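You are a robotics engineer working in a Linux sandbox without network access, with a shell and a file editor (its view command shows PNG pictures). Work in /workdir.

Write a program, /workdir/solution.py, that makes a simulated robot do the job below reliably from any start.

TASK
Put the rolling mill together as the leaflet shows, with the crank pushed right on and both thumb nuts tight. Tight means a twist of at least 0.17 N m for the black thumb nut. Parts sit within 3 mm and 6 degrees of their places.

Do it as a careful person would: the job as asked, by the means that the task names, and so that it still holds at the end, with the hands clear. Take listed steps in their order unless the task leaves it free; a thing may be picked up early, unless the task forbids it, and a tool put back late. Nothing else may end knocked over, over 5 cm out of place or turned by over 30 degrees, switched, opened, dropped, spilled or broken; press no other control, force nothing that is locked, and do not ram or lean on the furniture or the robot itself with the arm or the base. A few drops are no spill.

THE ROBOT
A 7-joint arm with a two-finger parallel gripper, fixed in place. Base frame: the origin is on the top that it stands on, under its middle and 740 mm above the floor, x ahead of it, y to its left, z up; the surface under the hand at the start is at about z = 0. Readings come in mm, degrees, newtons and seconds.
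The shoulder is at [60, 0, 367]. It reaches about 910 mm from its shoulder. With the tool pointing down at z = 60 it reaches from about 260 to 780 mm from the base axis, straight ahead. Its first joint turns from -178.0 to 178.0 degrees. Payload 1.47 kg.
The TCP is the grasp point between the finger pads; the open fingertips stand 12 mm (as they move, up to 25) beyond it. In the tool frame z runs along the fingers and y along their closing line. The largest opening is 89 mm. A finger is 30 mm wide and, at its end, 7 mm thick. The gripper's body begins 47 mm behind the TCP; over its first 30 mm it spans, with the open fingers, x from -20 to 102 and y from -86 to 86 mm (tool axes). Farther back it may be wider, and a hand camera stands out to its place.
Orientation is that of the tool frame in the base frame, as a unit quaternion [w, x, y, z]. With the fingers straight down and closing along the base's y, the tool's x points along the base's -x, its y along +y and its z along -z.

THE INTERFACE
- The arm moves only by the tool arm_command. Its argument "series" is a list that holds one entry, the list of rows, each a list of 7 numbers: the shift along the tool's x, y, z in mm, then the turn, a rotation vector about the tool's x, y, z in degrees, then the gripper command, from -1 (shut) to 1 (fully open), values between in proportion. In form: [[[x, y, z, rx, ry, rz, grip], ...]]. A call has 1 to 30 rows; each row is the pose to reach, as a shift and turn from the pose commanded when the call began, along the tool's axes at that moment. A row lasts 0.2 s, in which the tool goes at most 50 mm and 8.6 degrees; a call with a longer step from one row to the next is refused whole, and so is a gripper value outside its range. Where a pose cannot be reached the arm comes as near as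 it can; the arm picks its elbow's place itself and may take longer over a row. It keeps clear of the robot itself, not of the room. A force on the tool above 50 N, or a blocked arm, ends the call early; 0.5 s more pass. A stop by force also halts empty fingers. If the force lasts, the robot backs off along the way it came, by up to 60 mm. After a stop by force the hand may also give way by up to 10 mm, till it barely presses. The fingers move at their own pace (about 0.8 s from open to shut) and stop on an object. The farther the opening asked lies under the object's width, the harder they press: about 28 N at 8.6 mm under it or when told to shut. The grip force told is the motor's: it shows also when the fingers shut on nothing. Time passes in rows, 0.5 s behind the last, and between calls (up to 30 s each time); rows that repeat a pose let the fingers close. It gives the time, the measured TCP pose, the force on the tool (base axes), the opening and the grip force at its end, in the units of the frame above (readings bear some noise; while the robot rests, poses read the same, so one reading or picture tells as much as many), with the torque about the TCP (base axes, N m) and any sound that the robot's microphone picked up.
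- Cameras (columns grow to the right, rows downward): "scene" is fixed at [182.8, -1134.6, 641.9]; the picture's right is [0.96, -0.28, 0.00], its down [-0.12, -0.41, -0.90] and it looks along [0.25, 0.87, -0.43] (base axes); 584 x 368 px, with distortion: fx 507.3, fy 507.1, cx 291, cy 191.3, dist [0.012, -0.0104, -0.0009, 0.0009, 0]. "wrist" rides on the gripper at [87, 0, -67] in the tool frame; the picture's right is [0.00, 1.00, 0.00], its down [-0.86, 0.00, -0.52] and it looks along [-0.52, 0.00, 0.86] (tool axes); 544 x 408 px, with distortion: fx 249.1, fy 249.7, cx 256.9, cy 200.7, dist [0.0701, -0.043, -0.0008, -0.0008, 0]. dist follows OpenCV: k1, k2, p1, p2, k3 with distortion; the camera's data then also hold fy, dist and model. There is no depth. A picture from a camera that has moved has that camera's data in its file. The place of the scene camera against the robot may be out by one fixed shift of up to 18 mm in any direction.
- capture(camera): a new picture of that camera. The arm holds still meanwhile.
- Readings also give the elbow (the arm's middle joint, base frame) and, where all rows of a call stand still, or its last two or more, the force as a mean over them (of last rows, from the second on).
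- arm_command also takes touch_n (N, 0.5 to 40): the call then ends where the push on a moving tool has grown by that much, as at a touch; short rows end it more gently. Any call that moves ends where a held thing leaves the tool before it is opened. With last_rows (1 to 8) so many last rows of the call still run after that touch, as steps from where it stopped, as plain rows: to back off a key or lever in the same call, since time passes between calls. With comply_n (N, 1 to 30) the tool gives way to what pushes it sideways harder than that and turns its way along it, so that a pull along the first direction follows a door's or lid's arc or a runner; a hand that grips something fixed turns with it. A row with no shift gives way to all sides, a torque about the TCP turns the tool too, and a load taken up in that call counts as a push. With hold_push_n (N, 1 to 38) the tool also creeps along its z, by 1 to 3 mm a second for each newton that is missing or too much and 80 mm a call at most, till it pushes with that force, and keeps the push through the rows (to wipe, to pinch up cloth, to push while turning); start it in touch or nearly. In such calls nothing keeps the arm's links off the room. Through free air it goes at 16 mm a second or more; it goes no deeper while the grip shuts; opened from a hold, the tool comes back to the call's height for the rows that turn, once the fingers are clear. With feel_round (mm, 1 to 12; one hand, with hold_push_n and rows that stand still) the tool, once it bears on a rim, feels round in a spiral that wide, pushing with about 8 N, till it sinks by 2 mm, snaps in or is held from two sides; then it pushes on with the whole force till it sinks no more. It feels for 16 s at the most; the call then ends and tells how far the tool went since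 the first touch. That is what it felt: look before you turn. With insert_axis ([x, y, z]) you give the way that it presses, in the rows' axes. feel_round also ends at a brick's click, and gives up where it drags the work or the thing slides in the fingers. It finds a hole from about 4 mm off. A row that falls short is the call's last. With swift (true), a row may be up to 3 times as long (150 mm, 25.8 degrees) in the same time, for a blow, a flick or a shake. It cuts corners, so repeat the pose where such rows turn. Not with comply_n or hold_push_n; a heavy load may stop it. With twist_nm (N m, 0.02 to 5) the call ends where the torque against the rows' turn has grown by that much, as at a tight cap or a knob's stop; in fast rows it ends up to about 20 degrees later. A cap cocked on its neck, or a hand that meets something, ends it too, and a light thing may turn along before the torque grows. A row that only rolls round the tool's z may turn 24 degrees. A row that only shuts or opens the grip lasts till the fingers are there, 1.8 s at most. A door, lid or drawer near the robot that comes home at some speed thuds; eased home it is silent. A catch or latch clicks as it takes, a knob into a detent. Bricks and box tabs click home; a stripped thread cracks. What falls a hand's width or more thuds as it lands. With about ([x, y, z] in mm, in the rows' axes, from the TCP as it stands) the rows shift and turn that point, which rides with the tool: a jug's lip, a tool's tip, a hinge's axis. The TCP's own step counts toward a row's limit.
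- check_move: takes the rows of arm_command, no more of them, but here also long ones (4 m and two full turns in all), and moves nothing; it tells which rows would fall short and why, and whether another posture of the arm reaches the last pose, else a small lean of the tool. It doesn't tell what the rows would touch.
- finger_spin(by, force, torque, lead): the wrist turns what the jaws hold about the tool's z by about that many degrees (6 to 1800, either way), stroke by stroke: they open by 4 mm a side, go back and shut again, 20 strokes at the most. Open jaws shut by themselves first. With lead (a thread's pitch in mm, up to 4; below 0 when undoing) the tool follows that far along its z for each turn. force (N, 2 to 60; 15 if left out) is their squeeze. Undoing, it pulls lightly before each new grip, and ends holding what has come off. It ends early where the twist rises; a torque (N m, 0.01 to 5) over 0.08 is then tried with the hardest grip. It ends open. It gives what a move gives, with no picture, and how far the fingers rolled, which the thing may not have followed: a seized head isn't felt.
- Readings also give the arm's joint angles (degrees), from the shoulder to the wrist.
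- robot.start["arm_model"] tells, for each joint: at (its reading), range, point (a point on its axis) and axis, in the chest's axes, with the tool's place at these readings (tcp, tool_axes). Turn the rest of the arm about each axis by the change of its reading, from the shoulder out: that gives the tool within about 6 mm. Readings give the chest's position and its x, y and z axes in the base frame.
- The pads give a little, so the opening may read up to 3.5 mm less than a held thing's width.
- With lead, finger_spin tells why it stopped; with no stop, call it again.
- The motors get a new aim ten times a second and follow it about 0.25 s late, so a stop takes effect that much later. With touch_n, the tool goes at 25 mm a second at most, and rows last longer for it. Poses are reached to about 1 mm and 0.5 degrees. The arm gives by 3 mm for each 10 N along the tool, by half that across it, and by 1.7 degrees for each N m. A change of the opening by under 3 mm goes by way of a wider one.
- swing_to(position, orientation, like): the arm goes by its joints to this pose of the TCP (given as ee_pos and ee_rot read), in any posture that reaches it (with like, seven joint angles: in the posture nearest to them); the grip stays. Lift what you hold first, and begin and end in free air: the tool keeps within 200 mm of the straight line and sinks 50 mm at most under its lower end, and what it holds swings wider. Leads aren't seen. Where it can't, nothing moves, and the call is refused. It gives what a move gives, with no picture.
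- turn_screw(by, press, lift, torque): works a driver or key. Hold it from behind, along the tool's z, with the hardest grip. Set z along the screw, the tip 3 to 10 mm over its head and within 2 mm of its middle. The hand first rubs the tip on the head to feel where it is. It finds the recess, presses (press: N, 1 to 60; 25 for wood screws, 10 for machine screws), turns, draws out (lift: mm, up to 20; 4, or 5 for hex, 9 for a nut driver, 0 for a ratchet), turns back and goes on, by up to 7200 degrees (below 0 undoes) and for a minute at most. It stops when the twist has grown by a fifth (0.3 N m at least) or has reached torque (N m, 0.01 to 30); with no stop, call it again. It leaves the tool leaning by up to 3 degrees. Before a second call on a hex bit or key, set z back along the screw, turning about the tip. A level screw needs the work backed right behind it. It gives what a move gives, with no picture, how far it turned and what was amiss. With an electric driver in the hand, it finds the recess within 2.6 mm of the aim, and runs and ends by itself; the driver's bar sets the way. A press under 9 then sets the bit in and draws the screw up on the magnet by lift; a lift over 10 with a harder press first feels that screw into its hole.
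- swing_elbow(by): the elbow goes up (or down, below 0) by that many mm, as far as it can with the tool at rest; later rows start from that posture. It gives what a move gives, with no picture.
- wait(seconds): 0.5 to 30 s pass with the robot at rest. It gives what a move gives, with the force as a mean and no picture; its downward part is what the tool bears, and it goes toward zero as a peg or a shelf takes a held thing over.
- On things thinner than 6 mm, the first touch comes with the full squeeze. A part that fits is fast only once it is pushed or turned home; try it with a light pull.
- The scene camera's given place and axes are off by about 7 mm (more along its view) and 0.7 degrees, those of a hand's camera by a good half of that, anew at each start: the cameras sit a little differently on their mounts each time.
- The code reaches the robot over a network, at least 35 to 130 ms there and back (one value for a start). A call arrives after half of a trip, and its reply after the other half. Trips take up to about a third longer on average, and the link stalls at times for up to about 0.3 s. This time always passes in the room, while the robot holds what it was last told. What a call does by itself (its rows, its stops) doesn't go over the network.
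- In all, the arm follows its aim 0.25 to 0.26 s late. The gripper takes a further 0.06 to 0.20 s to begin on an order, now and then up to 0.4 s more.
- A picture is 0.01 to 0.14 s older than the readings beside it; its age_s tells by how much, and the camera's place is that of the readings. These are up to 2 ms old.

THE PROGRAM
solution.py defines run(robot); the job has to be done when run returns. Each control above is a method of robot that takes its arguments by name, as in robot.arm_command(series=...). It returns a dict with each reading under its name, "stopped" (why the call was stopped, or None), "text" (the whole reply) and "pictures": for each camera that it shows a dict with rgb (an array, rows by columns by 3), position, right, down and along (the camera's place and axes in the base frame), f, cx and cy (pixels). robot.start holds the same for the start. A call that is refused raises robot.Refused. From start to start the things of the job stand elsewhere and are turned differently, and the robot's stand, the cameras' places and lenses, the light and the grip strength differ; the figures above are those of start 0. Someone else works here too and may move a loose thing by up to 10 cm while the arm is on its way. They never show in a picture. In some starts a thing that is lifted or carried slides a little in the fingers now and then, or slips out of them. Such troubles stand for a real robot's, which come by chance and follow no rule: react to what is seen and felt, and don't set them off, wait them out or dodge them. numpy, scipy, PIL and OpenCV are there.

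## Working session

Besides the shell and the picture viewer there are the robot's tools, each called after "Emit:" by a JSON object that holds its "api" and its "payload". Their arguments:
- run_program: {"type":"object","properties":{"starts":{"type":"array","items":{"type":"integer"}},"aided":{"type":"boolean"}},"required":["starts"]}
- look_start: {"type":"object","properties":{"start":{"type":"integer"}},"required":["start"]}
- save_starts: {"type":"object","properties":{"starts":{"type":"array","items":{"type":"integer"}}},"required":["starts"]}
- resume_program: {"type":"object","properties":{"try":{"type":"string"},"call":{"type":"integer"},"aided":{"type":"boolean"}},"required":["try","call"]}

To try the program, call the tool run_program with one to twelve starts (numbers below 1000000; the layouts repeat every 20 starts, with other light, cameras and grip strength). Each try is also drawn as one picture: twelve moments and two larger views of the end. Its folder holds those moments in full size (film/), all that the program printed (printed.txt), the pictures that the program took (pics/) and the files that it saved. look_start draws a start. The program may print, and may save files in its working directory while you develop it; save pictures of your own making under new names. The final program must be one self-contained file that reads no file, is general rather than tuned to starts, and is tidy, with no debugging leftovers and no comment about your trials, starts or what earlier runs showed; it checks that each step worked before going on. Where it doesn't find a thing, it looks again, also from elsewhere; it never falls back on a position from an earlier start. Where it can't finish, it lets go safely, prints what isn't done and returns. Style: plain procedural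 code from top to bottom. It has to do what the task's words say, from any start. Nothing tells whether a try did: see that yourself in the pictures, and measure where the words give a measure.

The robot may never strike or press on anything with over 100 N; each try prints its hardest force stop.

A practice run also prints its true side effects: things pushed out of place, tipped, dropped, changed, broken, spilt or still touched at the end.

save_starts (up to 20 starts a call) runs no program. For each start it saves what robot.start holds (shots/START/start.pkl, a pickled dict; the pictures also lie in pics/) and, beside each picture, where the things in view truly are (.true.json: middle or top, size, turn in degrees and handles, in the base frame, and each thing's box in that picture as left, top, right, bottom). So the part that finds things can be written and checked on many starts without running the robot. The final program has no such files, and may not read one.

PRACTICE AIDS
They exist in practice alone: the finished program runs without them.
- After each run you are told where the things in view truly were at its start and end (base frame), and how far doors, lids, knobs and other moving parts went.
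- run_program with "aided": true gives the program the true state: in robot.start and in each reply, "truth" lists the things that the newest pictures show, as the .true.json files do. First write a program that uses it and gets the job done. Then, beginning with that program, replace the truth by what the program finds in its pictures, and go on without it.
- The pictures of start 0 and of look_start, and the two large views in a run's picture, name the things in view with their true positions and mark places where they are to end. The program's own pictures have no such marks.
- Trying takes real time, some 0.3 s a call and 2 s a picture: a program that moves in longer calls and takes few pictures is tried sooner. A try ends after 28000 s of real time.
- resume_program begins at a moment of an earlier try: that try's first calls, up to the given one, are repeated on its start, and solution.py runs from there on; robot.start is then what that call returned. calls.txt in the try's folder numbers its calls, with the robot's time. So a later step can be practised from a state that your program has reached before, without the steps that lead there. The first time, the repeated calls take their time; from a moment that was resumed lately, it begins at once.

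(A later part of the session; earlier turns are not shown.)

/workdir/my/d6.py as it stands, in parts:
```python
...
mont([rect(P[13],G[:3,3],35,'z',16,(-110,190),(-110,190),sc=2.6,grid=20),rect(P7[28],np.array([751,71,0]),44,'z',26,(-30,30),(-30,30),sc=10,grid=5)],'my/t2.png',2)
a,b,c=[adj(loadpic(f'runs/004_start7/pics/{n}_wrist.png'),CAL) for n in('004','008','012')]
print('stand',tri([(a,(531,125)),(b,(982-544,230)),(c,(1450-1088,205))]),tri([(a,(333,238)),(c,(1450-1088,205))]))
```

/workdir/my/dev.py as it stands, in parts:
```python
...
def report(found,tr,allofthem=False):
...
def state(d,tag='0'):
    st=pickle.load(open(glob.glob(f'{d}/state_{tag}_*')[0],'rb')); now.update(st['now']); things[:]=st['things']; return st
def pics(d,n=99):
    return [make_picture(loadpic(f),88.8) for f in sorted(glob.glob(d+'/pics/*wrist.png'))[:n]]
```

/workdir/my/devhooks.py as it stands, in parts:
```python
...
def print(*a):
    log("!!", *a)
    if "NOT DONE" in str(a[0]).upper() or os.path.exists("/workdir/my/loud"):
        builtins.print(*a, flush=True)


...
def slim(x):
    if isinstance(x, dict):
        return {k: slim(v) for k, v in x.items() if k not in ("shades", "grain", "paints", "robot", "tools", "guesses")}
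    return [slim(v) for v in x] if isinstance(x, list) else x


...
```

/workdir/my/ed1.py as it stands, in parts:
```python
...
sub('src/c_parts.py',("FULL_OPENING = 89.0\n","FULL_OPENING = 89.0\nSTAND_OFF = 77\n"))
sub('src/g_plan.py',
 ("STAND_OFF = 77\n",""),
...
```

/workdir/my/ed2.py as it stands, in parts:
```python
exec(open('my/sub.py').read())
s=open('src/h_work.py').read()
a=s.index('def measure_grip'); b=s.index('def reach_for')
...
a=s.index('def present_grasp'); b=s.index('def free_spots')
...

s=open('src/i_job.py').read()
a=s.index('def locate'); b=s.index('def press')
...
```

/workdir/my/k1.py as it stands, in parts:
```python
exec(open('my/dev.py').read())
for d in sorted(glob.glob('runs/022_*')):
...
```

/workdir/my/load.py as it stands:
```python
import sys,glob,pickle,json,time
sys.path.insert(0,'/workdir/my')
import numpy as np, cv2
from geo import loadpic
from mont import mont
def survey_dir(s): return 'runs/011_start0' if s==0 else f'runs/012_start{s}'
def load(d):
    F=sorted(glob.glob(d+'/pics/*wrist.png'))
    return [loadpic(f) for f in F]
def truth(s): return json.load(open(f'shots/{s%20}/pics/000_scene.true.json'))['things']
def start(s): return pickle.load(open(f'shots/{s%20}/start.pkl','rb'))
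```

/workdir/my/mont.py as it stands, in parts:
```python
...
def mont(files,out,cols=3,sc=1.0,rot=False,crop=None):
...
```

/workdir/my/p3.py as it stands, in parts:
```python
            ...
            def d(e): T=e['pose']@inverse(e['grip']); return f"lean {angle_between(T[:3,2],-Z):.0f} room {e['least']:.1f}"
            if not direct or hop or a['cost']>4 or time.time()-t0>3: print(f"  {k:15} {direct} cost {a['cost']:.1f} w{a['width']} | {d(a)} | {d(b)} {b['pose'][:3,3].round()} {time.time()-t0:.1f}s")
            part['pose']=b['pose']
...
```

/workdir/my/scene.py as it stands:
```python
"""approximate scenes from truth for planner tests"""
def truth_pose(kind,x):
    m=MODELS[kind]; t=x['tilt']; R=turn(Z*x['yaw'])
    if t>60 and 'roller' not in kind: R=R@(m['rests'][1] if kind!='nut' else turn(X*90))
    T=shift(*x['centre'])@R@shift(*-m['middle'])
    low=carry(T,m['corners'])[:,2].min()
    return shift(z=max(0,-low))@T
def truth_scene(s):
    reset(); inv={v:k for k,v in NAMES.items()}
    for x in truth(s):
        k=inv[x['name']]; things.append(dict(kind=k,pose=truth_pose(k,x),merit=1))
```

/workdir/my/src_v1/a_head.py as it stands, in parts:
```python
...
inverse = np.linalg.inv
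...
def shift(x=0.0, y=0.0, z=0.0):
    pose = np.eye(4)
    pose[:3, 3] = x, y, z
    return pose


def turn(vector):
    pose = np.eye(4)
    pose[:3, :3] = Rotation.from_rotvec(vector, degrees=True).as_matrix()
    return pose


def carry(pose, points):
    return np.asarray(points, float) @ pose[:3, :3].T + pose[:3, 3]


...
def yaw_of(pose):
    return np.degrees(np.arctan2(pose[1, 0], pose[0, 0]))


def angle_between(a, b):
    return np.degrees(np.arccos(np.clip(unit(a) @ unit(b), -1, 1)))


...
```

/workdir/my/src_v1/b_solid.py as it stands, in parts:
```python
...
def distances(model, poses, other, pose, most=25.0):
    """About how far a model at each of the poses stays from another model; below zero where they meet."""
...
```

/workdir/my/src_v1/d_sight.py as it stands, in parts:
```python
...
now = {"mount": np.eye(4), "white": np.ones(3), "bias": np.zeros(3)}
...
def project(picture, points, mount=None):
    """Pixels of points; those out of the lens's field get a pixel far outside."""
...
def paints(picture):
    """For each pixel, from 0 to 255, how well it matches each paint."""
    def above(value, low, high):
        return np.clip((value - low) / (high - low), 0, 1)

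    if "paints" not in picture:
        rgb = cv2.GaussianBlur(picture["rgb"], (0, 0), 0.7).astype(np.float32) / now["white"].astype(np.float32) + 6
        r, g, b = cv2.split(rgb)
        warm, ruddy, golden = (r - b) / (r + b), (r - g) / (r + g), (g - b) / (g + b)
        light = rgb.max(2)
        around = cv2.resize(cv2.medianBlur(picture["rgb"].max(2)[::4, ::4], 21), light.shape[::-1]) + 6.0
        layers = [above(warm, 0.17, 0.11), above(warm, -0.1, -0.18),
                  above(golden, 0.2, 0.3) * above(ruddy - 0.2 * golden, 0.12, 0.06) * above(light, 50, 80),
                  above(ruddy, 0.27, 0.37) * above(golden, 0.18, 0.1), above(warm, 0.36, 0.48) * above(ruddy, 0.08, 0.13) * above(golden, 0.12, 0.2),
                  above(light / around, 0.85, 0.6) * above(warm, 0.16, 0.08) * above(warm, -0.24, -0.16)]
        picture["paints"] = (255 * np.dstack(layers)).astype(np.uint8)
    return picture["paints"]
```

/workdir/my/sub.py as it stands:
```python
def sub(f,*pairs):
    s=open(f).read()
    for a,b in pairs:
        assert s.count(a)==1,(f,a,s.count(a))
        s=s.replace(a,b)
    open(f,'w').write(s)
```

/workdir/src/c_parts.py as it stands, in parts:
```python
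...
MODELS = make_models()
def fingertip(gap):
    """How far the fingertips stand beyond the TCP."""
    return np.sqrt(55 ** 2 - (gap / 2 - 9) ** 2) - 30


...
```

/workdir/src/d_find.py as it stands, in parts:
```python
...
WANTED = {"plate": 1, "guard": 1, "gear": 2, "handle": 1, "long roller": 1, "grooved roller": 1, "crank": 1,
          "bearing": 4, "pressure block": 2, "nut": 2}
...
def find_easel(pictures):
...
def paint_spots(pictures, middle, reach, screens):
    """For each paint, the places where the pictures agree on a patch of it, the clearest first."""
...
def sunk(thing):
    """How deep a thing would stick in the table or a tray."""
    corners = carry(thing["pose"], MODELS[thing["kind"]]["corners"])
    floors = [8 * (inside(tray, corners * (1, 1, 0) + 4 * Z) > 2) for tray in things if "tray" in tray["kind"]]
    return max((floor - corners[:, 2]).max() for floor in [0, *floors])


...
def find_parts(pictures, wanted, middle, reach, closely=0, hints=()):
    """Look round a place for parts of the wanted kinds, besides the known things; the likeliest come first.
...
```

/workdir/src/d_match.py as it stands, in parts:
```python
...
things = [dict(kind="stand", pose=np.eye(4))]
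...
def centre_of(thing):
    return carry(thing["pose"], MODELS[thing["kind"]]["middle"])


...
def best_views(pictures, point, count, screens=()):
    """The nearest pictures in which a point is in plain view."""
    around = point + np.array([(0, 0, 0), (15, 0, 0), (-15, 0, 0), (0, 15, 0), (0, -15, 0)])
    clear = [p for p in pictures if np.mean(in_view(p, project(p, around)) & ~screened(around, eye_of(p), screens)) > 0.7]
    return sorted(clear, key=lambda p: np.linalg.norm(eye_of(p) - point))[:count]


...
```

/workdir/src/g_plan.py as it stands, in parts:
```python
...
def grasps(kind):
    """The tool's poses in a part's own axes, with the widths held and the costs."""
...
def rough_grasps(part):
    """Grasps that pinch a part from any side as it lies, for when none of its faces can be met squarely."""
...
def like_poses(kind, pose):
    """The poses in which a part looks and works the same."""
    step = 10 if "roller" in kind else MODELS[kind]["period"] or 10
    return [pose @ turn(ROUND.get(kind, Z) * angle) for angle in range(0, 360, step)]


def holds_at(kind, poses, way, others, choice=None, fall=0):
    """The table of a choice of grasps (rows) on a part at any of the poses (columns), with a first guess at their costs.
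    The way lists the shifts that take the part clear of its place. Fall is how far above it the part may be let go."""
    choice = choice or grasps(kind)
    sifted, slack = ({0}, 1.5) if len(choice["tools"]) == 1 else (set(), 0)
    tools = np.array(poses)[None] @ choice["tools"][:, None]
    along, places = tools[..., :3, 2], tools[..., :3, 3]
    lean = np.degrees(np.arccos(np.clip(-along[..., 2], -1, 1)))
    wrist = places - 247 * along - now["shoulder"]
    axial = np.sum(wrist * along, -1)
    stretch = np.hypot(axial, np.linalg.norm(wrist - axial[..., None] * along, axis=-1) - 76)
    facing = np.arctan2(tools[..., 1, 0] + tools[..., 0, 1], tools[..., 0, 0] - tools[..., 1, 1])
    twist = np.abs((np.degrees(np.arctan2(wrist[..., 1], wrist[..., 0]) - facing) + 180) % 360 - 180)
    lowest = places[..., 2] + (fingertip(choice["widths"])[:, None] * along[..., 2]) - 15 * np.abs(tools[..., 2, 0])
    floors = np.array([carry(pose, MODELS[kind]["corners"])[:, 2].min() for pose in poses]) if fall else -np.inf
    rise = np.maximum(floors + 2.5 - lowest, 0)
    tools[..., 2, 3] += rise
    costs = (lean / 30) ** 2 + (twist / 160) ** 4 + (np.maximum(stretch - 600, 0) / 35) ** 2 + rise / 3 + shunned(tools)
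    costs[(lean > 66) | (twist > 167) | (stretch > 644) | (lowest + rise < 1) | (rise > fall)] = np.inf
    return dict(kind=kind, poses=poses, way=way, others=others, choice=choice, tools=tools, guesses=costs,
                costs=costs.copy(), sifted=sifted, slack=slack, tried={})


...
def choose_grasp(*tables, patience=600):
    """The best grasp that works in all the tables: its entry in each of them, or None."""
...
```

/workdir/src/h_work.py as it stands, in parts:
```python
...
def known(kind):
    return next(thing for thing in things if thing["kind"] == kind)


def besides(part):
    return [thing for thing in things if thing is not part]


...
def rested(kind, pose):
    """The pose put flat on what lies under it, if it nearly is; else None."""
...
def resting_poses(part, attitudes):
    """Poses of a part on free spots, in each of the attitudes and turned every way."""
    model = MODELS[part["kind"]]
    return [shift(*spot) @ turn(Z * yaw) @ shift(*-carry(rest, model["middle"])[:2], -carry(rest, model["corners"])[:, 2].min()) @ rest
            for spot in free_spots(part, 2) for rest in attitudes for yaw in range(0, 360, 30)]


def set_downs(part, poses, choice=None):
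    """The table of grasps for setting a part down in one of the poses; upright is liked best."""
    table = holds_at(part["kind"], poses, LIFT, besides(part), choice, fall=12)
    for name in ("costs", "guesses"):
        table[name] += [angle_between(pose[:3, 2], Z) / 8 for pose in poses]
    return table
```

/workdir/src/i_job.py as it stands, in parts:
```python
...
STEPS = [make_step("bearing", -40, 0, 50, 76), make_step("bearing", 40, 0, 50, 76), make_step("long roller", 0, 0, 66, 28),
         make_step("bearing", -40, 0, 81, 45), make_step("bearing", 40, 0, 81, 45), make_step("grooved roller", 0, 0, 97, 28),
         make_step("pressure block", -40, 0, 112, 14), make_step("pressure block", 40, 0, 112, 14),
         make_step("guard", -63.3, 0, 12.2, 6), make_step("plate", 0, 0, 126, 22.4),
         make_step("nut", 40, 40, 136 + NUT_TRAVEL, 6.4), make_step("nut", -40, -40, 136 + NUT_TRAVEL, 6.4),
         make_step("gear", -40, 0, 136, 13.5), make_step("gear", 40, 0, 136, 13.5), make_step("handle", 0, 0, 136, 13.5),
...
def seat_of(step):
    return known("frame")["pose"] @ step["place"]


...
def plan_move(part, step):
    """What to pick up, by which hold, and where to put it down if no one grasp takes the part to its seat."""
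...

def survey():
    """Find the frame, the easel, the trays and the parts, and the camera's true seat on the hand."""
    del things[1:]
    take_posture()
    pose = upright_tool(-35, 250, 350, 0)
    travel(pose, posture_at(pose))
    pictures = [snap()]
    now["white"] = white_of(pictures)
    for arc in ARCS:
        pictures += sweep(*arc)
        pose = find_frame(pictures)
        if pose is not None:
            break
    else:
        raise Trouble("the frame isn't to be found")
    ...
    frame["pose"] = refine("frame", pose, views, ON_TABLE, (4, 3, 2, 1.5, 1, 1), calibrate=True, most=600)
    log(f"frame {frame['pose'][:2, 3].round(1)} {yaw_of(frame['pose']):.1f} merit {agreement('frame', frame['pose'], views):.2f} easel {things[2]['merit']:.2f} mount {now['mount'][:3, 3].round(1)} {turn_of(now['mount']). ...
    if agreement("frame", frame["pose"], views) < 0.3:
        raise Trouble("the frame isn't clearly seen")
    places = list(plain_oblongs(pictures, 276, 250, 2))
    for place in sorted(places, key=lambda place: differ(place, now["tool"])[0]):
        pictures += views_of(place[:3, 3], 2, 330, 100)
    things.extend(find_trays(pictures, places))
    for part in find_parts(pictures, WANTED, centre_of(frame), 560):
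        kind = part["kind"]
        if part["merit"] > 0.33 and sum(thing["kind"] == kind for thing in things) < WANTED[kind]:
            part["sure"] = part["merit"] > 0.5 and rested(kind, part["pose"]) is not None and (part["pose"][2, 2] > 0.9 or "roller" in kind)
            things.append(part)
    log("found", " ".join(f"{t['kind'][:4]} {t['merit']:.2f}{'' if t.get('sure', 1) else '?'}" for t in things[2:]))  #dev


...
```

```bash
cd /workdir && export OMP_NUM_THREADS=1 OPENBLAS_NUM_THREADS=1 && cat > my/k3.py <<'EOF'
"""redo the survey's finding offline: k3.py rundirs"""
exec(open('my/dev.py').read())
for d in sys.argv[1:]:
    st=state(d); s=int(d.split('start')[1])
    n=sum(int(f.split('/')[-1][:3])<=st['calls'] for f in glob.glob(d+'/pics/*wrist.png'))
    P=pics(d,n)[1:]; old=list(things)
    things[:]=old[:2]; t0=time.time(); e=find_easel(P[:8])
    print(d,len(P),'easel',carry(e['pose'],(0,96,133)).round(),round(yaw_of(e['pose'])),round(e['merit'],2),f'{time.time()-t0:.1f}s')
    things[:]=old[:2]+[e]+old[3:5]
    found=find_parts(P,WANTED,centre_of(known('frame')),560); cnt={}
    for t in found:
        cnt[t['kind']]=cnt.get(t['kind'],0)+1; t['spare']=cnt[t['kind']]>WANTED[t['kind']]
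    report(found,truth(s)); print(f'   {time.time()-t0:.0f}s')
EOF
(python my/k3.py runs/022_start1 runs/022_start2 > my/o1.txt 2>&1 &); python my/k3.py runs/022_start7 runs/022_start8; sleep 3; cat my/o1.txt
```

```text
runs/022_start7 13 easel [443. 252. 133.] 36 0.77 2.0s
   BAD  nut [771.   1.  15.] m=0.83 e=0.83 p=0.98 c=0.00 tilt 1 | brass adjusting gear d=73.3 tilt 0
   BAD  pressure block [891. 276.  12.] m=0.68 e=0.68 p=0.48 c=0.00 tilt 90 | rolling mill crank d=69.0 tilt 0
   ok   crank [852. 221.  39.] m=0.63 e=0.63 p=0.95 c=0.00 tilt 3 | rolling mill crank d=3.0 tilt 0
   BAD spare pressure block [ 269. -158.   19.] m=0.58 e=0.58 p=0.78 c=0.00 tilt 88 | long shaft roller d=68.6 tilt 11
   BAD spare nut [779. 312.  15.] m=0.54 e=0.59 p=0.94 c=0.00 tilt 57 | red adjusting handle d=19.9 tilt 0
   BAD spare pressure block [ 320. -208.   22.] m=0.53 e=0.56 p=0.91 c=0.00 tilt 94 | grooved roller d=54.1 tilt 11
   BAD spare nut [875. 257.  13.] m=0.50 e=0.63 p=0.41 c=0.00 tilt 90 | rolling mill crank d=47.0 tilt 0
   BAD spare nut [837. 215.  17.] m=0.48 e=0.48 p=0.44 c=0.00 tilt 41 | rolling mill crank d=27.9 tilt 0
   BAD spare nut [707. 159.  15.] m=0.46 e=0.49 p=0.44 c=0.00 tilt 52 | mill top plate d=46.0 tilt 0
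   BAD spare crank [745. 253.  45.] m=0.46 e=0.46 p=0.69 c=0.00 tilt 8 | red adjusting handle d=71.3 tilt 0
   BAD spare nut [858. 238.  17.] m=0.45 e=0.47 p=0.38 c=0.00 tilt 88 | rolling mill crank d=24.8 tilt 0
   BAD  bearing [796. 123.  25.] m=0.37 e=0.37 p=0.80 c=0.00 tilt 85 | brass adjusting gear d=17.9 tilt 0
   BAD spare pressure block [769. 290.  18.] m=0.37 e=0.37 p=0.52 c=0.00 tilt 15 | red adjusting handle d=31.4 tilt 0
   BAD spare crank [864. 251.  23.] m=0.33 e=0.42 p=0.26 c=0.00 tilt 103 | rolling mill crank d=32.8 tilt 0
   guar 0.84/1.0 nut 0.84/1.2 plat 0.81/0.8 pres 0.79/1.0 bear 0.77/0.9 bear 0.75/1.4 gear 0.70/2.8 gear 0.70/1.0 long 0.68/1.8 bear 0.65/1.5 groo 0.63/0.9
   MISSED bronze bearing block [356.0, -454.0, 16.0] 0
   MISSED steel pressure block [713.0, -86.0, 6.0] 0
   MISSED red adjusting handle [784.0, 312.0, 34.0] 0
   18s
runs/022_start8 13 easel [279. 294. 133.] 48 0.73 2.0s
   BAD  nut [797. 177.   8.] m=0.87 e=0.87 p=0.74 c=0.00 tilt 2 | red adjusting handle d=87.4 tilt 0
   ok   crank [748. 356.  36.] m=0.70 e=0.70 p=0.73 c=0.00 tilt 2 | rolling mill crank d=4.1 tilt 0
   BAD  pressure block [ 214. -121.   23.] m=0.53 e=0.53 p=0.81 c=0.00 tilt 94 | grooved roller d=53.9 tilt 11
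   BAD spare nut [805. 258.  10.] m=0.53 e=0.62 p=0.90 c=0.00 tilt 4 | red adjusting handle d=24.4 tilt 0
   BAD spare nut [736. 368.  16.] m=0.41 e=0.55 p=0.29 c=0.00 tilt 90 | rolling mill crank d=27.9 tilt 0
   BAD spare pressure block [774. 402.  12.] m=0.40 e=0.66 p=0.25 c=0.00 tilt 90 | rolling mill crank d=61.5 tilt 0
   BAD spare long roller [207. -41.  28.] m=0.35 e=0.37 p=0.37 c=0.00 tilt 5 | long shaft roller d=16.0 tilt 11
   BAD spare crank [758. 168.  37.] m=0.35 e=0.36 p=0.38 c=0.00 tilt 3 | black thumb nut d=82.7 tilt 0
   BAD spare bearing [588.  91.  20.] m=0.34 e=0.34 p=0.95 c=0.00 tilt 179 | yellow gear guard d=34.0 tilt 0
   BAD spare pressure block [156. 111. 112.] m=0.32 e=0.32 p=0.72 c=0.00 tilt 76 | long shaft roller d=176.0 tilt 11
   BAD spare nut [170. -72.  12.] m=0.32 e=0.50 p=0.74 c=0.00 tilt 94 | long shaft roller d=66.4 tilt 11
   plat 0.87/1.5 guar 0.78/0.9 bear 0.77/1.0 bear 0.77/1.0 nut 0.77/1.0 bear 0.76/1.4 bear 0.75/1.5 pres 0.72/1.0 gear 0.72/1.6 long 0.68/1.0 groo 0.63/0.6 gear 0.41/1.6
   MISSED steel pressure block [250.0, -253.0, 14.0] 0
   MISSED red adjusting handle [801.0, 260.0, 34.0] 0
   17s
runs/022_start1 13 easel [286. 321. 133.] 40 0.77 2.1s
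   BAD  nut [780. 263.  16.] m=0.80 e=0.80 p=0.59 c=0.00 tilt 2 | brass adjusting gear d=57.7 tilt 0
   BAD spare plate [582. 291.  12.] m=0.54 e=0.69 p=0.97 c=0.00 tilt 178 | mill top plate d=16.2 tilt 0
   BAD spare nut [777. 149.   4.] m=0.52 e=0.57 p=0.88 c=0.00 tilt 12 | red adjusting handle d=23.3 tilt 0
   BAD  pressure block [206. -41.  28.] m=0.48 e=0.48 p=0.82 c=0.00 tilt 90 | long shaft roller d=66.9 tilt 11
   BAD spare pressure block [251. -90.  26.] m=0.46 e=0.46 p=0.91 c=0.00 tilt 99 | grooved roller d=55.4 tilt 11
   BAD spare nut [553. 297.  16.] m=0.41 e=0.44 p=0.60 c=0.00 tilt 84 | mill top plate d=33.3 tilt 0
   BAD  bearing [ 329. -277.   24.] m=0.40 e=0.40 p=0.90 c=0.00 tilt 169 | bronze bearing block d=8.2 tilt 27
   BAD spare nut [558. 277.  22.] m=0.39 e=0.39 p=0.66 c=0.00 tilt 51 | mill top plate d=27.7 tilt 0
   BAD  crank [661. 433.  26.] m=0.36 e=0.36 p=0.40 c=0.00 tilt 101 | rolling mill crank d=61.4 tilt 0
   BAD spare pressure block [776. 138.  27.] m=0.35 e=0.49 p=0.21 c=0.00 tilt 93 | red adjusting handle d=8.3 tilt 0
   nut 0.82/2.0 guar 0.81/1.3 plat 0.77/1.4 bear 0.74/1.5 bear 0.73/1.6 bear 0.72/1.9 pres 0.71/1.8 gear 0.68/1.7 long 0.66/1.2 groo 0.64/1.3
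   MISSED bronze bearing block [335.0, -276.0, 19.0] 27
   MISSED steel pressure block [610.0, 138.0, 6.0] 0
   MISSED brass adjusting gear [727.0, 286.0, 21.0] 0
   MISSED red adjusting handle [782.0, 144.0, 26.0] 0
   MISSED rolling mill crank [704.0, 475.0, 37.0] 0
   20s
runs/022_start2 13 easel [355. 246. 133.] 44 0.73 2.2s
   BAD  nut [868.  86.   9.] m=0.89 e=0.89 p=0.77 c=0.00 tilt 1 | black thumb nut d=105.1 tilt 0
   BAD  pressure block [887. 259.  30.] m=0.62 e=0.62 p=0.74 c=0.00 tilt 12 | rolling mill crank d=47.9 tilt 0
   BAD spare nut [ 273. -103.   17.] m=0.50 e=0.52 p=0.49 c=0.00 tilt 88 | long shaft roller d=65.3 tilt 11
   BAD spare nut [862. 238.  21.] m=0.44 e=0.62 p=0.21 c=0.00 tilt 95 | rolling mill crank d=24.1 tilt 0
   BAD spare nut [360. -97.  14.] m=0.35 e=0.45 p=0.91 c=0.00 tilt 88 | grooved roller d=28.4 tilt 11
   BAD spare long roller [313. -78.  27.] m=0.34 e=0.42 p=0.27 c=0.00 tilt 3 | long shaft roller d=17.4 tilt 11
   BAD spare bearing [777. 209.  23.] m=0.32 e=0.42 p=0.23 c=0.00 tilt 88 | brass adjusting gear d=13.5 tilt 0
   BAD spare plate [636. 204.  11.] m=0.30 e=0.49 p=0.94 c=0.00 tilt 173 | mill top plate d=17.2 tilt 0
   nut 0.89/0.5 guar 0.84/0.8 cran 0.81/1.0 pres 0.80/1.4 plat 0.78/1.1 bear 0.77/1.0 bear 0.76/1.4 bear 0.74/1.1 bear 0.71/1.4 groo 0.66/1.6 long 0.66/2.1 hand 0.57/0.6 gear 0.55/1.8
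   MISSED steel pressure block [675.0, -7.0, 6.0] 0
   MISSED brass adjusting gear [790.0, 212.0, 21.0] 0
   16s
```

```bash
cd /workdir && export OMP_NUM_THREADS=1 OPENBLAS_NUM_THREADS=1 && ls runs/022_start7/pics/*wrist.png | xargs -n1 basename | tr '\n' ' ' | sed 's/_wrist.png//g'; cat > my/k4.py <<'EOF'
exec(open('my/dev.py').read())
ims=[]
for d,c in (('runs/022_start7',(713,-86,6)),('runs/022_start2',(675,-7,6)),('runs/022_start1',(610,138,6)),('runs/022_start8',(250,-253,14))):
    st=state(d); c=np.array(c,float)
    n=sum(int(f.split('/')[-1][:3])<=st['calls']+1 for f in glob.glob(d+'/pics/*wrist.png'))
    P=pics(d,n)[1:]; things[:]=things[:5]
    scr=[t for t in things if 'tray' not in t['kind']]
    sp=paint_spots(P,centre_of(known('frame')),560,scr)['dark']
    print(d,[(i,round(float(a),2),p.round().tolist()) for i,(a,p) in enumerate(sp) if np.linalg.norm((p-c)[:2])<25],len(sp))
    V=best_views(P,c,5,scr)
    for p in V+[V[0]]*(5-len(V)):
        u=project(p,c[None])[0].round().astype(int); a=np.maximum(u-25,0)
        im=p['rgb'][a[1]:a[1]+50,a[0]:a[0]+50,::-1]; m=paints(p)[a[1]:a[1]+50,a[0]:a[0]+50,5]
        ims.append(cv2.resize(np.hstack([im,np.dstack([m]*3)]),(300,150),interpolation=cv2.INTER_NEAREST))
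mont(ims,'my/t.png',5)
EOF
python my/k4.py
```

```text
000 005 007 010 012 014 017 019 021 024 026 029 031 034 036 039 041 044 049 052 059 062 067 070 077 081 086 090 096 098 103 108 113 116 120 124 129 133 137 141 146 149 153 156 162 164 166 168 172 174 177 180 183 188 191 193 195 197 199 201 204 207 210 212 214 219 222 227 230 234 238 243 245 248 250 252 256 260 264 272 280 283 286 288 290 294 298 306 313 315 318 321 323 325 327 330 332 335 337 340 343 345 347 349 352 354 357 359 361 363 365 367 369 371 373 375 377 379 381 384 387 389 391 393 395 397 399 401 403 405 407 409 runs/022_start7 [(27, 0.35, [702.0, -88.0, 12.0])] 118
runs/022_start2 [(27, 0.24, [665.0, -21.0, 12.0])] 85
runs/022_start1 [(23, 0.3, [602.0, 136.0, 12.0])] 118
runs/022_start8 [(22, 0.37, [244.0, -258.0, 12.0])] 127
```

View /workdir/my/t.png

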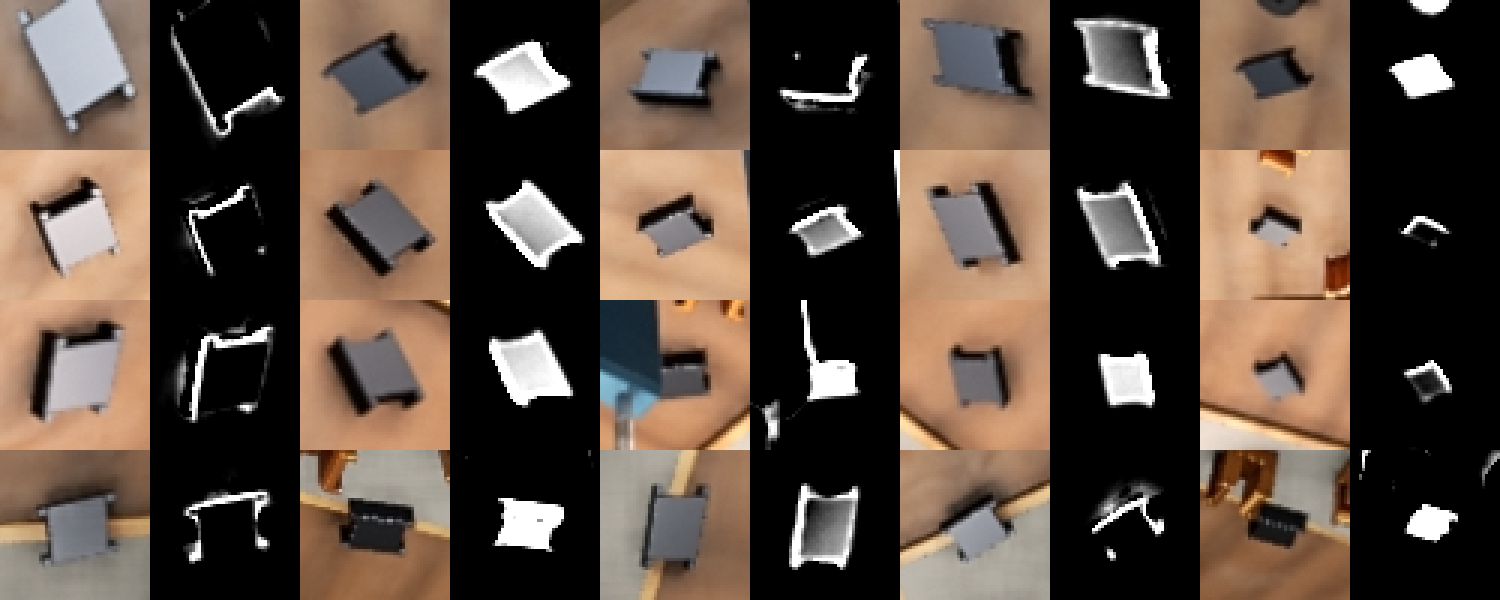

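```bash
cd /workdir && export OMP_NUM_THREADS=1 OPENBLAS_NUM_THREADS=1 && cat > my/ed3.py <<'EOF'
exec(open('my/sub.py').read())
sub('src/d_sight.py',
 ('''        around = cv2.resize(cv2.medianBlur(picture["rgb"].max(2)[::4, ::4], 21), light.shape[::-1]) + 6.0
''','''        around = cv2.resize(cv2.medianBlur(picture["rgb"][::4, ::4], 21), light.shape[::-1]) / now["white"] + 6
        on_wood = above((around[..., 0] - around[..., 2]) / (around[..., 0] + around[..., 2]) - warm, 0.1, 0.17)
'''),
 ('''                  above(light / around, 0.85, 0.6) * above(warm, 0.16, 0.08)''','''                  np.maximum(above(light / around.max(2), 0.85, 0.6), 0.8 * on_wood) * above(warm, 0.16, 0.08)'''))
sub('src/i_job.py',
 ('''    for part in find_parts(pictures, WANTED, centre_of(frame), 560):
        kind = part["kind"]
        if part["merit"] > 0.33 and sum(thing["kind"] == kind for thing in things) < WANTED[kind]:
            part["sure"] = part["merit"] > 0.5 and rested(kind, part["pose"]) is not None and (part["pose"][2, 2] > 0.9 or "roller" in kind)
            things.append(part)
''','''    pickle.dump(dict(pictures=slim(pictures), things=slim(things), mount=now["mount"], white=now["white"]), open("survey.pkl", "wb"))  #dev
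    take_stock(pictures)
'''),
 ('''def survey():''','''def lacking(kind):
    return sum(thing["kind"] == kind for thing in things) < WANTED[kind]


def take_stock(pictures):
    """Find the loose parts: first those that are plainly seen, then the rest between them."""
    for plainly in (True, False):
        for part in find_parts(pictures, list(filter(lacking, WANTED)), centre_of(known("frame")), 560):
            kind, pose = part["kind"], part["pose"]
            part["sure"] = part["merit"] > 0.52 and rested(kind, pose) is not None and (pose[2, 2] > 0.9 or "roller" in kind)
            if lacking(kind) and (part["sure"] if plainly else part["merit"] > 0.33):
                things.append(part)


def survey():'''))
EOF
python my/ed3.py; cat > my/k3.py <<'EOF'
"""redo the survey's finding offline: k3.py rundirs"""
exec(open('my/dev.py').read())
import os
for d in sys.argv[1:]:
    s=int(d.split('start')[1]); t0=time.time()
    if os.path.exists(d+'/survey.pkl'):
        v=pickle.load(open(d+'/survey.pkl','rb')); P=v['pictures']; things[:]=v['things']; now.update(mount=v['mount'],white=v['white'])
    else:
        st=state(d); P=pics(d,17)[1:]; old=list(things)
        things[:]=old[:2]; things.append(find_easel(P[:8])); things+=old[3:5]
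    print(d); take_stock(P)
    tr=truth(s); found=things[5:]
    nuts=[t for t in found if t['kind']=='nut' and min(np.linalg.norm(centre_of(t)-x['centre']) for x in tr)>20 and t['merit']>.6]
    report([t for t in found if not(nuts and t is nuts[0])],tr); print(f'   {time.time()-t0:.0f}s', 'unsure:',[t['kind'] for t in found if not t['sure']], '' if nuts else 'NO SECOND NUT')
EOF
(python my/k3.py runs/022_start1 runs/022_start2 > my/o1.txt 2>&1 &); python my/k3.py runs/022_start7 runs/022_start8; sleep 5; cat my/o1.txt
```

```text
runs/022_start7
   BAD  crank [857. 229.  31.] m=0.64 e=0.77 p=0.97 c=0.00 tilt 4 | rolling mill crank d=9.0 tilt 0
   nut 0.85/2.1 guar 0.84/1.0 plat 0.80/0.8 pres 0.79/0.9 bear 0.77/1.0 pres 0.75/1.4 bear 0.68/0.8 gear 0.68/0.9 long 0.67/0.9 gear 0.66/0.7 bear 0.65/1.6 groo 0.64/0.8 bear 0.77/1.6 hand 0.50/1.1
   MISSED rolling mill crank [854.0, 223.0, 37.0] 0
   25s unsure: ['crank', 'handle'] 
runs/022_start8
   nut 0.87/0.9 plat 0.86/1.5 bear 0.82/1.0 guar 0.80/0.8 bear 0.79/1.2 pres 0.77/0.9 bear 0.74/1.5 bear 0.73/1.6 gear 0.72/1.2 gear 0.70/0.9 long 0.70/0.8 hand 0.64/1.0 cran 0.63/1.9 groo 0.62/0.6 pres 0.76/1.2
   20s unsure: ['pressure block'] 
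runs/022_start1
   ok   handle [783. 145.  30.] m=0.42 e=0.42 p=0.54 c=0.00 tilt 4 | red adjusting handle d=4.5 tilt 0
   BAD  bearing [ 329. -277.   24.] m=0.40 e=0.40 p=0.90 c=0.00 tilt 169 | bronze bearing block d=8.2 tilt 27
   guar 0.83/1.7 nut 0.82/2.3 plat 0.78/2.1 pres 0.74/1.8 bear 0.74/2.4 bear 0.74/1.6 bear 0.72/2.0 pres 0.71/1.8 long 0.68/1.2 gear 0.67/1.6 cran 0.67/2.8 groo 0.64/1.3 gear 0.55/1.5
   MISSED bronze bearing block [335.0, -276.0, 19.0] 27
   25s unsure: ['handle', 'bearing'] 
runs/022_start2
   nut 0.86/0.6 guar 0.84/0.8 pres 0.80/1.3 pres 0.80/1.0 bear 0.77/1.0 plat 0.76/1.2 cran 0.76/1.0 bear 0.75/1.3 bear 0.75/1.4 bear 0.74/1.1 gear 0.70/1.6 groo 0.68/1.7 long 0.67/1.6 hand 0.59/0.6 gear 0.52/1.6
   19s unsure: [] 
```

```bash
cd /workdir && export OMP_NUM_THREADS=1 OPENBLAS_NUM_THREADS=1 && cat > my/mc.py <<'EOF'
"""planner Monte Carlo on dropped parts: mc.py seed n kinds rundirs..."""
exec(open('my/dev.py').read())
def save(t): pass
rng=np.random.default_rng(int(sys.argv[1])); N=int(sys.argv[2]); kinds=sys.argv[3].split(',')
def scene(d,k):
    state(d); frame=known('frame')
    for step in STEPS[:k]:
        c=[t for t in things if t['kind']==step['kind'] and not t.get('seated')]
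        if c: c[0].update(pose=seat_of(step),seated=True)
        else: things.append(dict(kind=step['kind'],pose=seat_of(step),seated=True))
def drop(part,rest):
    m=MODELS[part['kind']]; o=centre_of(part); f=centre_of(known('frame'))
    for _ in range(200):
        p=o+(f-o)*rng.random()**2+rng.normal(0,55,3); p[2]=0
        T=shift(*p)@turn(Z*rng.uniform(0,360))@shift(*-carry(rest,m['middle'])[:2],-carry(rest,m['corners'])[:,2].min())@rest
        t=dict(part,pose=T); s=sunk(t)
        t['pose']=T=shift(z=max(s,0))@T
        if np.hypot(p[0]-60,p[1])>860 or p[0]<150: continue
        if all(distances(m,T[None],MODELS[u['kind']],u['pose'])[0]>-0.5 for u in besides(part)): return T
res={}
for i in range(N):
    d=sys.argv[4+rng.integers(len(sys.argv)-4)]
    k=rng.choice([j for j,s in enumerate(STEPS) if kinds==['all'] or s['kind'].split()[0] in kinds]); step=STEPS[k]; scene(d,k); kind=step['kind']
    c=[t for t in things if t['kind']==kind and not t.get('seated')]
    if not c: continue
    part=c[rng.integers(len(c))]; r=rng.integers(len(MODELS[kind]['rests'])); part['pose']=drop(part,MODELS[kind]['rests'][r])
    p0=centre_of(part); t0=time.time(); hist=[]; ok=False
    for _ in range(5):
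        try: q,hold,aside=plan_move(part,step)
        except Trouble: hist.append('STUCK'); break
        lean=angle_between((hold['pose']@inverse(hold['grip']))[:3,2],-Z)
        if not aside: ok=True; hist.append(f"in c{hold['cost']:.0f} l{lean:.0f}"); break
        T=aside[0]; up=max(0,-sunk(dict(q,pose=T)))
        hist.append(f"{'' if q is part else 'NB '}{'R ' if hold['rough'] else ''}t{angle_between(T[:3,2],Z):.0f} c{hold['cost']:.0f} l{lean:.0f} up{up:.0f}")
        q['pose']=shift(z=-up)@T
    res.setdefault((kind,r),[]).append(ok)
    if not ok or len(hist)>2 or time.time()-t0>15 or any('R ' in h or 'NB' in h for h in hist): print('OK  ' if ok else 'FAIL',d[-7:],kind,r,p0.round(),f'r={np.hypot(p0[0]-60,p0[1]):.0f}',hist,f'{time.time()-t0:.0f}s',flush=True)
print({f'{k[0][:4]}{k[1]}':f'{sum(v)}/{len(v)}' for k,v in sorted(res.items())})
EOF
(timeout 500 python my/mc.py 1 60 all runs/022_start* > my/o1.txt 2>&1 &); timeout 500 python my/mc.py 2 60 all runs/022_start*; sleep 20; cat my/o1.txt
```

```text
FAIL _start8 bearing 2 [ 333. -169.   25.] r=321 ['t90 c11 l0 up0', 't90 c11 l0 up0', 't90 c11 l0 up0', 't90 c11 l0 up0', 't90 c11 l0 up0'] 57s
FAIL _start1 pressure block 1 [293.  24.  20.] r=234 ['t90 c15 l10 up0', 't90 c14 l0 up0', 't90 c14 l0 up0', 't90 c14 l0 up0', 't90 c14 l0 up0'] 10s
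OK   _start8 bearing 3 [ 267. -187.   24.] r=279 ['t90 c20 l30 up0', 't0 c10 l30 up0', 'in c1 l0'] 17s
FAIL _start1 pressure block 1 [346. -37.  20.] r=288 ['t90 c16 l0 up0', 't90 c14 l0 up0', 't90 c14 l0 up0', 't90 c14 l0 up0', 't90 c14 l0 up0'] 24s
OK   _start8 nut 2 [817. 109.  12.] r=765 ['t90 c16 l20 up0', 't0 c14 l51 up12', 'in c1 l0'] 13s
OK   _start7 nut 2 [622.  57.  12.] r=565 ['R t90 c13 l15 up0', 'in c9 l41'] 25s
OK   _start1 crank 1 [711. 533.  13.] r=842 ['R t96 c21 l45 up0', 't0 c9 l46 up0', 'in c2 l20'] 10s
FAIL _start8 crank 1 [815. 349.  13.] r=832 ['R t96 c19 l45 up0', 't0 c9 l46 up0', 't0 c1 l0 up0', 't0 c0 l0 up0', 't0 c0 l0 up0'] 30s
FAIL _start2 bearing 2 [675. 103.  17.] r=623 ['t90 c11 l0 up0', 't90 c11 l0 up0', 't90 c11 l0 up0', 't90 c11 l0 up0', 't90 c11 l0 up0'] 48s
OK   _start7 bearing 1 [ 557. -334.   12.] r=599 ['t90 c14 l0 up0', 't0 c8 l40 up0', 'in c1 l0'] 4s
FAIL _start7 crank 1 [676.  35.  13.] r=617 ['t96 c16 l6 up0', 't96 c15 l4 up0', 't96 c15 l4 up0', 't96 c15 l4 up0', 't96 c15 l4 up0'] 34s
OK   _start7 bearing 1 [ 702. -146.   12.] r=659 ['t90 c14 l0 up0', 't0 c8 l40 up0', 'in c1 l0'] 2s
OK   _start2 guard 1 [425.  89.   9.] r=376 ['t90 c16 l0 up0', 't0 c7 l30 up0', 'in c1 l0'] 5s
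FAIL _start2 plate 2 [670.  82.  51.] r=615 ['R t90 c17 l15 up0', 'R t90 c16 l30 up0', 'R t90 c16 l30 up0', 'R t90 c16 l30 up0', 'R t90 c16 l30 up0'] 80s
FAIL _start8 crank 0 [524. 178.  29.] r=496 ['t0 c1 l0 up0', 't0 c0 l0 up0', 't0 c0 l0 up0', 't0 c0 l0 up0', 't0 c0 l0 up0'] 27s
FAIL _start8 pressure block 1 [541. 128.  12.] r=498 ['t90 c14 l0 up0', 't90 c14 l0 up0', 't90 c14 l0 up0', 't90 c14 l0 up0', 't90 c14 l0 up0'] 13s
OK   _start7 pressure block 1 [ 294. -173.   20.] r=291 ['t90 c17 l0 up0', 't0 c14 l60 up9', 'in c2 l0'] 7s
FAIL _start2 nut 3 [654.  55.   8.] r=597 ['t180 c28 l0 up1', 't180 c28 l0 up1', 't180 c28 l0 up1', 't180 c28 l0 up1', 't180 c28 l0 up1'] 10s
OK   _start2 guard 3 [416.  99.  22.] r=370 ['t90 c15 l30 up0', 't0 c7 l40 up0', 'in c1 l0'] 3s
OK   _start8 pressure block 1 [261.  15.  20.] r=201 ['t90 c18 l10 up0', 't0 c14 l60 up9', 'in c2 l0'] 9s
OK   _start1 bearing 1 [437. 236.  12.] r=445 ['R t90 c12 l15 up0', 't0 c13 l30 up2', 'in c1 l0'] 23s
FAIL _start8 bearing 2 [ 413. -185.   25.] r=398 ['t90 c11 l0 up0', 't90 c11 l0 up0', 't90 c11 l0 up0', 't90 c11 l0 up0', 't90 c11 l0 up0'] 69s
OK   _start2 bearing 1 [428. -52.  20.] r=372 ['R t90 c11 l0 up0', 't0 c9 l30 up0', 'in c1 l0'] 25s
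OK   _start1 pressure block 2 [349. -21.  25.] r=290 ['t90 c15 l0 up0', 't0 c13 l30 up12', 'in c3 l0'] 15s
FAIL _start7 pressure block 1 [ 293. -174.   20.] r=291 ['t90 c14 l0 up0', 't90 c14 l0 up0', 't90 c14 l0 up0', 't90 c14 l0 up0', 't90 c14 l0 up0'] 17s
FAIL _start7 bearing 3 [ 553. -340.   16.] r=599 ['t90 c18 l50 up0', 'R t90 c11 l0 up0', 'R t90 c11 l0 up0', 'R t90 c11 l0 up0', 'R t90 c11 l0 up0'] 101s
OK   _start8 nut 2 [659. 189.  20.] r=628 ['R t90 c12 l0 up0', 'in c7 l40'] 14s
OK   _start8 pressure block 1 [418.  41.  12.] r=360 ['t90 c16 l10 up0', 't0 c14 l60 up9', 'in c2 l0'] 4s
FAIL _start8 crank 3 [615. 252.  31.] r=610 ['t80 c11 l3 up0', 't0 c4 l40 up0', 't0 c1 l0 up0', 't0 c0 l0 up0', 't0 c0 l0 up0'] 30s
FAIL _start1 nut 3 [516. 189.   8.] r=493 ['t180 c28 l0 up1', 't180 c28 l0 up1', 't180 c28 l0 up1', 't180 c28 l0 up1', 't180 c28 l0 up1'] 14s
FAIL _start7 bearing 2 [ 632. -221.   17.] r=613 ['t90 c11 l0 up0', 't90 c11 l0 up0', 't90 c11 l0 up0', 't90 c11 l0 up0', 't90 c11 l0 up0'] 102s
OK   _start1 bearing 3 [429. -58.  24.] r=373 ['t90 c23 l30 up6', 't0 c13 l30 up3', 'in c1 l0'] 12s
```

```bash
cd /workdir && export OMP_NUM_THREADS=1 OPENBLAS_NUM_THREADS=1 && cat > my/ed4.py <<'EOF'
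exec(open('my/sub.py').read())
sub('src/g_plan.py',
 ('''    lowest = places[..., 2] + (fingertip(choice["widths"])[:, None] * along[..., 2]) - 15 * np.abs(tools[..., 2, 0])
    floors = np.array([carry(pose, MODELS[kind]["corners"])[:, 2].min() for pose in poses]) if fall else -np.inf
    rise = np.maximum(floors + 2.5 - lowest, 0)
    tools[..., 2, 3] += rise
''','''    x, y, z, height = np.moveaxis(tools[..., 2, :], -1, 0)
    widths = choice["widths"][:, None]
    clear = height - [min(8, carry(pose, MODELS[kind]["corners"])[:, 2].min()) for pose in poses]
    clear += np.min([fingertip(widths) * z - 15 * abs(x) - (widths / 2 + 7) * abs(y), 103 * x - 56 * z - 3, -56 * x - 68 * z - 3], 0)
    rise = np.clip(2.5 - clear, 0, fall)
    tools[..., 2, 3] += rise
'''),
 ('''| (lowest + rise < 1) | (rise > fall)] = np.inf''','''| (clear + rise < 1.2)] = np.inf'''))
sub('src/i_job.py',
 ('''    kind, pose = part["kind"], part["pose"]
    for choice, attitudes in ((grasps(kind), MODELS[kind]["rests"] + [pose]), (rough_grasps(part), [pose])):
        poses = [pose] if "rough" in choice else like_poses(kind, pose)
        holds = choose_grasp(holds_at(kind, poses, lift, besides(part), choice), set_downs(part, resting_poses(part, attitudes), choice))
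        if holds:
            return part, holds[0], [holds[1]["pose"]]
''','''    kind, pose = part["kind"], part["pose"]
    lying, rough = holds_at(kind, like_poses(kind, pose), lift, besides(part)), holds_at(kind, [pose], lift, besides(part), rough_grasps(part))
    better = [[rest] for rest in MODELS[kind]["rests"] if rest[2, 2] > pose[2, 2] + 0.3]
    for table, attitudes in [(lying, attitudes) for attitudes in better + [[pose]]] + [(rough, [pose])]:
        holds = choose_grasp(table, set_downs(part, resting_poses(part, attitudes), table["choice"]))
        if holds:
            return part, holds[0], [holds[1]["pose"]]
'''))
EOF
python my/ed4.py; cat > my/fixeasel.py <<'EOF'
exec(open('my/dev.py').read())
for d in sys.argv[1:]:
    st=state(d); P=pics(d,17)[1:]; old=list(things)
    things[:]=old[:2]; things.append(find_easel(P[:8])); things+=old[3:5]; take_stock(P)
    st['things']=[{k:v for k,v in t.items() if k!='views'} for t in things]
    pickle.dump(st,open(glob.glob(d+'/state_0_*')[0],'wb'))
EOF
(python my/fixeasel.py runs/022_start1 runs/022_start2 &) ; python my/fixeasel.py runs/022_start7 runs/022_start8; sleep 8
(timeout 450 python my/mc.py 1 60 all runs/022_start* > my/o1.txt 2>&1 &); timeout 450 python my/mc.py 2 60 all runs/022_start*; sleep 20; cat my/o1.txt
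```

```text
OK   _start2 guard 3 [509. 181.  22.] r=484 ['t90 c18 l30 up0', 't0 c7 l30 up0', 'in c1 l0'] 4s
FAIL _start2 gear 0 [804. 319.  13.] r=810 ['NB t0 c3 l37 up0', 'STUCK'] 5s
FAIL _start2 pressure block 1 [621. 100.  12.] r=570 ['t90 c18 l20 up0', 't90 c14 l0 up0', 't90 c14 l0 up0', 't90 c14 l0 up0', 't90 c14 l0 up0'] 9s
FAIL _start7 handle 1 [561. 159.  12.] r=526 ['t103 c16 l7 up0', 't103 c15 l3 up0', 't103 c15 l3 up0', 't103 c15 l3 up0', 't103 c15 l3 up0'] 5s
FAIL _start8 crank 1 [764. 294.  21.] r=763 ['R t96 c15 l15 up0', 't0 c9 l46 up0', 't0 c0 l0 up0', 't0 c0 l0 up0', 't0 c0 l0 up0'] 23s
FAIL _start7 bearing 2 [ 468. -140.   25.] r=431 ['t90 c12 l0 up0', 't90 c11 l0 up0', 't90 c11 l0 up0', 't90 c11 l0 up0', 't90 c11 l0 up0'] 39s
OK   _start1 bearing 3 [ 419. -205.   16.] r=413 ['t90 c23 l30 up6', 't0 c13 l30 up3', 'in c1 l0'] 3s
OK   _start7 crank 1 [838. 190.  21.] r=801 ['R t96 c18 l30 up0', 't0 c9 l46 up0', 'in c2 l10'] 4s
FAIL _start7 pressure block 1 [ 457. -170.   20.] r=432 ['t90 c14 l0 up0', 't90 c14 l0 up0', 't90 c14 l0 up0', 't90 c14 l0 up0', 't90 c14 l0 up0'] 9s
FAIL _start8 crank 1 [707. 330.  21.] r=726 ['t96 c16 l14 up0', 't0 c9 l36 up0', 't0 c1 l0 up0', 't0 c0 l0 up0', 't0 c0 l0 up0'] 22s
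FAIL _start2 nut 3 [654.  55.   8.] r=597 ['t180 c28 l0 up1', 't180 c28 l0 up1', 't180 c28 l0 up1', 't180 c28 l0 up1', 't180 c28 l0 up1'] 6s
OK   _start7 bearing 3 [ 570. -258.   16.] r=572 ['t90 c24 l30 up6', 't90 c14 l0 up0', 't0 c10 l30 up0', 'in c1 l0'] 7s
FAIL _start7 handle 1 [743. 199.  20.] r=711 ['t103 c20 l3 up0', 't103 c15 l3 up0', 't103 c15 l3 up0', 't103 c15 l3 up0', 't103 c15 l3 up0'] 8s
FAIL _start8 crank 0 [555. 336.  37.] r=598 ['t0 c0 l0 up0', 't0 c0 l0 up0', 't0 c0 l0 up0', 't0 c0 l0 up0', 't0 c0 l0 up0'] 27s
{'bear0': '5/5', 'bear1': '1/1', 'bear2': '2/3', 'bear3': '2/2', 'cran0': '2/3', 'cran1': '1/3', 'cran3': '4/4', 'gear0': '6/7', 'groo0': '2/2', 'guar1': '1/1', 'guar3': '1/1', 'guar4': '2/2', 'hand0': '4/4', 'hand1': '1/3', 'long0': '3/3', 'nut0': '1/1', 'nut1': '1/1', 'nut2': '1/1', 'nut3': '0/1', 'plat0': '3/3', 'pres0': '6/6', 'pres1': '1/3'}
OK   _start2 guard 3 [416.  99.  22.] r=370 ['t90 c15 l30 up0', 't0 c7 l30 up0', 'in c1 l0'] 2s
OK   _start8 pressure block 1 [261.  15.  20.] r=201 ['t90 c18 l10 up0', 't0 c14 l60 up9', 'in c2 l0'] 4s
OK   _start7 bearing 2 [416. -77.  25.] r=365 ['t90 c11 l0 up0', 't0 c11 l30 up0', 'in c1 l0'] 22s
OK   _start8 bearing 3 [ 308. -157.   24.] r=294 ['t90 c23 l30 up6', 't0 c9 l30 up0', 'in c1 l0'] 3s
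FAIL _start8 nut 3 [538. 130.   8.] r=496 ['t180 c28 l0 up1', 't180 c28 l0 up1', 't180 c28 l0 up1', 't180 c28 l0 up1', 't180 c28 l0 up1'] 6s
FAIL _start1 plate 1 [587. 209.  20.] r=567 ['t90 c17 l42 up0', 't90 c16 l40 up0', 't90 c16 l40 up0', 't90 c16 l40 up0', 't90 c16 l40 up0'] 45s
OK   _start1 bearing 2 [ 248. -143.   25.] r=236 ['t90 c11 l10 up0', 't0 c13 l30 up7', 'in c1 l0'] 12s
OK   _start2 pressure block 2 [682. -23.  17.] r=622 ['t90 c11 l0 up0', 't0 c11 l40 up10', 'in c2 l0'] 2s
FAIL _start8 long roller 0 [153.  39.  16.] r=101 ['STUCK'] 13s
OK   _start7 bearing 3 [ 573. -136.   16.] r=531 ['t90 c23 l30 up6', 't90 c14 l0 up0', 't0 c10 l30 up0', 'in c1 l0'] 6s
OK   _start7 bearing 3 [ 573. -196.   24.] r=549 ['t90 c23 l30 up7', 't90 c14 l0 up0', 't0 c10 l30 up0', 'in c1 l0'] 7s
OK   _start2 bearing 2 [627.  18.  17.] r=568 ['t90 c13 l20 up0', 't0 c6 l40 up0', 'in c1 l0'] 12s
FAIL _start8 crank 2 [810. 299.  13.] r=808 ['R t96 c19 l30 up0', 't0 c9 l36 up0', 't0 c0 l0 up0', 't0 c0 l0 up0', 't0 c0 l0 up0'] 22s
OK   _start7 pressure block 2 [ 746. -123.   17.] r=696 ['t90 c11 l10 up0', 't0 c10 l40 up10', 'in c3 l0'] 3s
FAIL _start8 crank 3 [615. 252.  31.] r=610 ['t0 c12 l21 up12', 't0 c0 l0 up0', 't0 c0 l0 up0', 't0 c0 l0 up0', 't0 c0 l0 up0'] 24s
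FAIL _start1 nut 3 [516. 189.   8.] r=493 ['t180 c28 l0 up1', 't180 c28 l0 up1', 't180 c28 l0 up1', 't180 c28 l0 up1', 't180 c28 l0 up1'] 6s
FAIL _start1 handle 1 [642.  96.  12.] r=589 ['t103 c15 l3 up0', 't103 c15 l3 up0', 't103 c15 l3 up0', 't103 c15 l3 up0', 't103 c15 l3 up0'] 5s
OK   _start2 pressure block 2 [617. 102.  17.] r=566 ['t90 c13 l20 up0', 't0 c11 l40 up10', 'in c2 l0'] 4s
FAIL _start2 handle 1 [646. 425.  12.] r=724 ['t103 c15 l7 up0', 't103 c15 l3 up0', 't103 c15 l3 up0', 't103 c15 l3 up0', 't103 c15 l3 up0'] 5s
FAIL _start2 handle 1 [606. 353.  12.] r=651 ['t103 c15 l3 up0', 't103 c15 l3 up0', 't103 c15 l3 up0', 't103 c15 l3 up0', 't103 c15 l3 up0'] 8s
```

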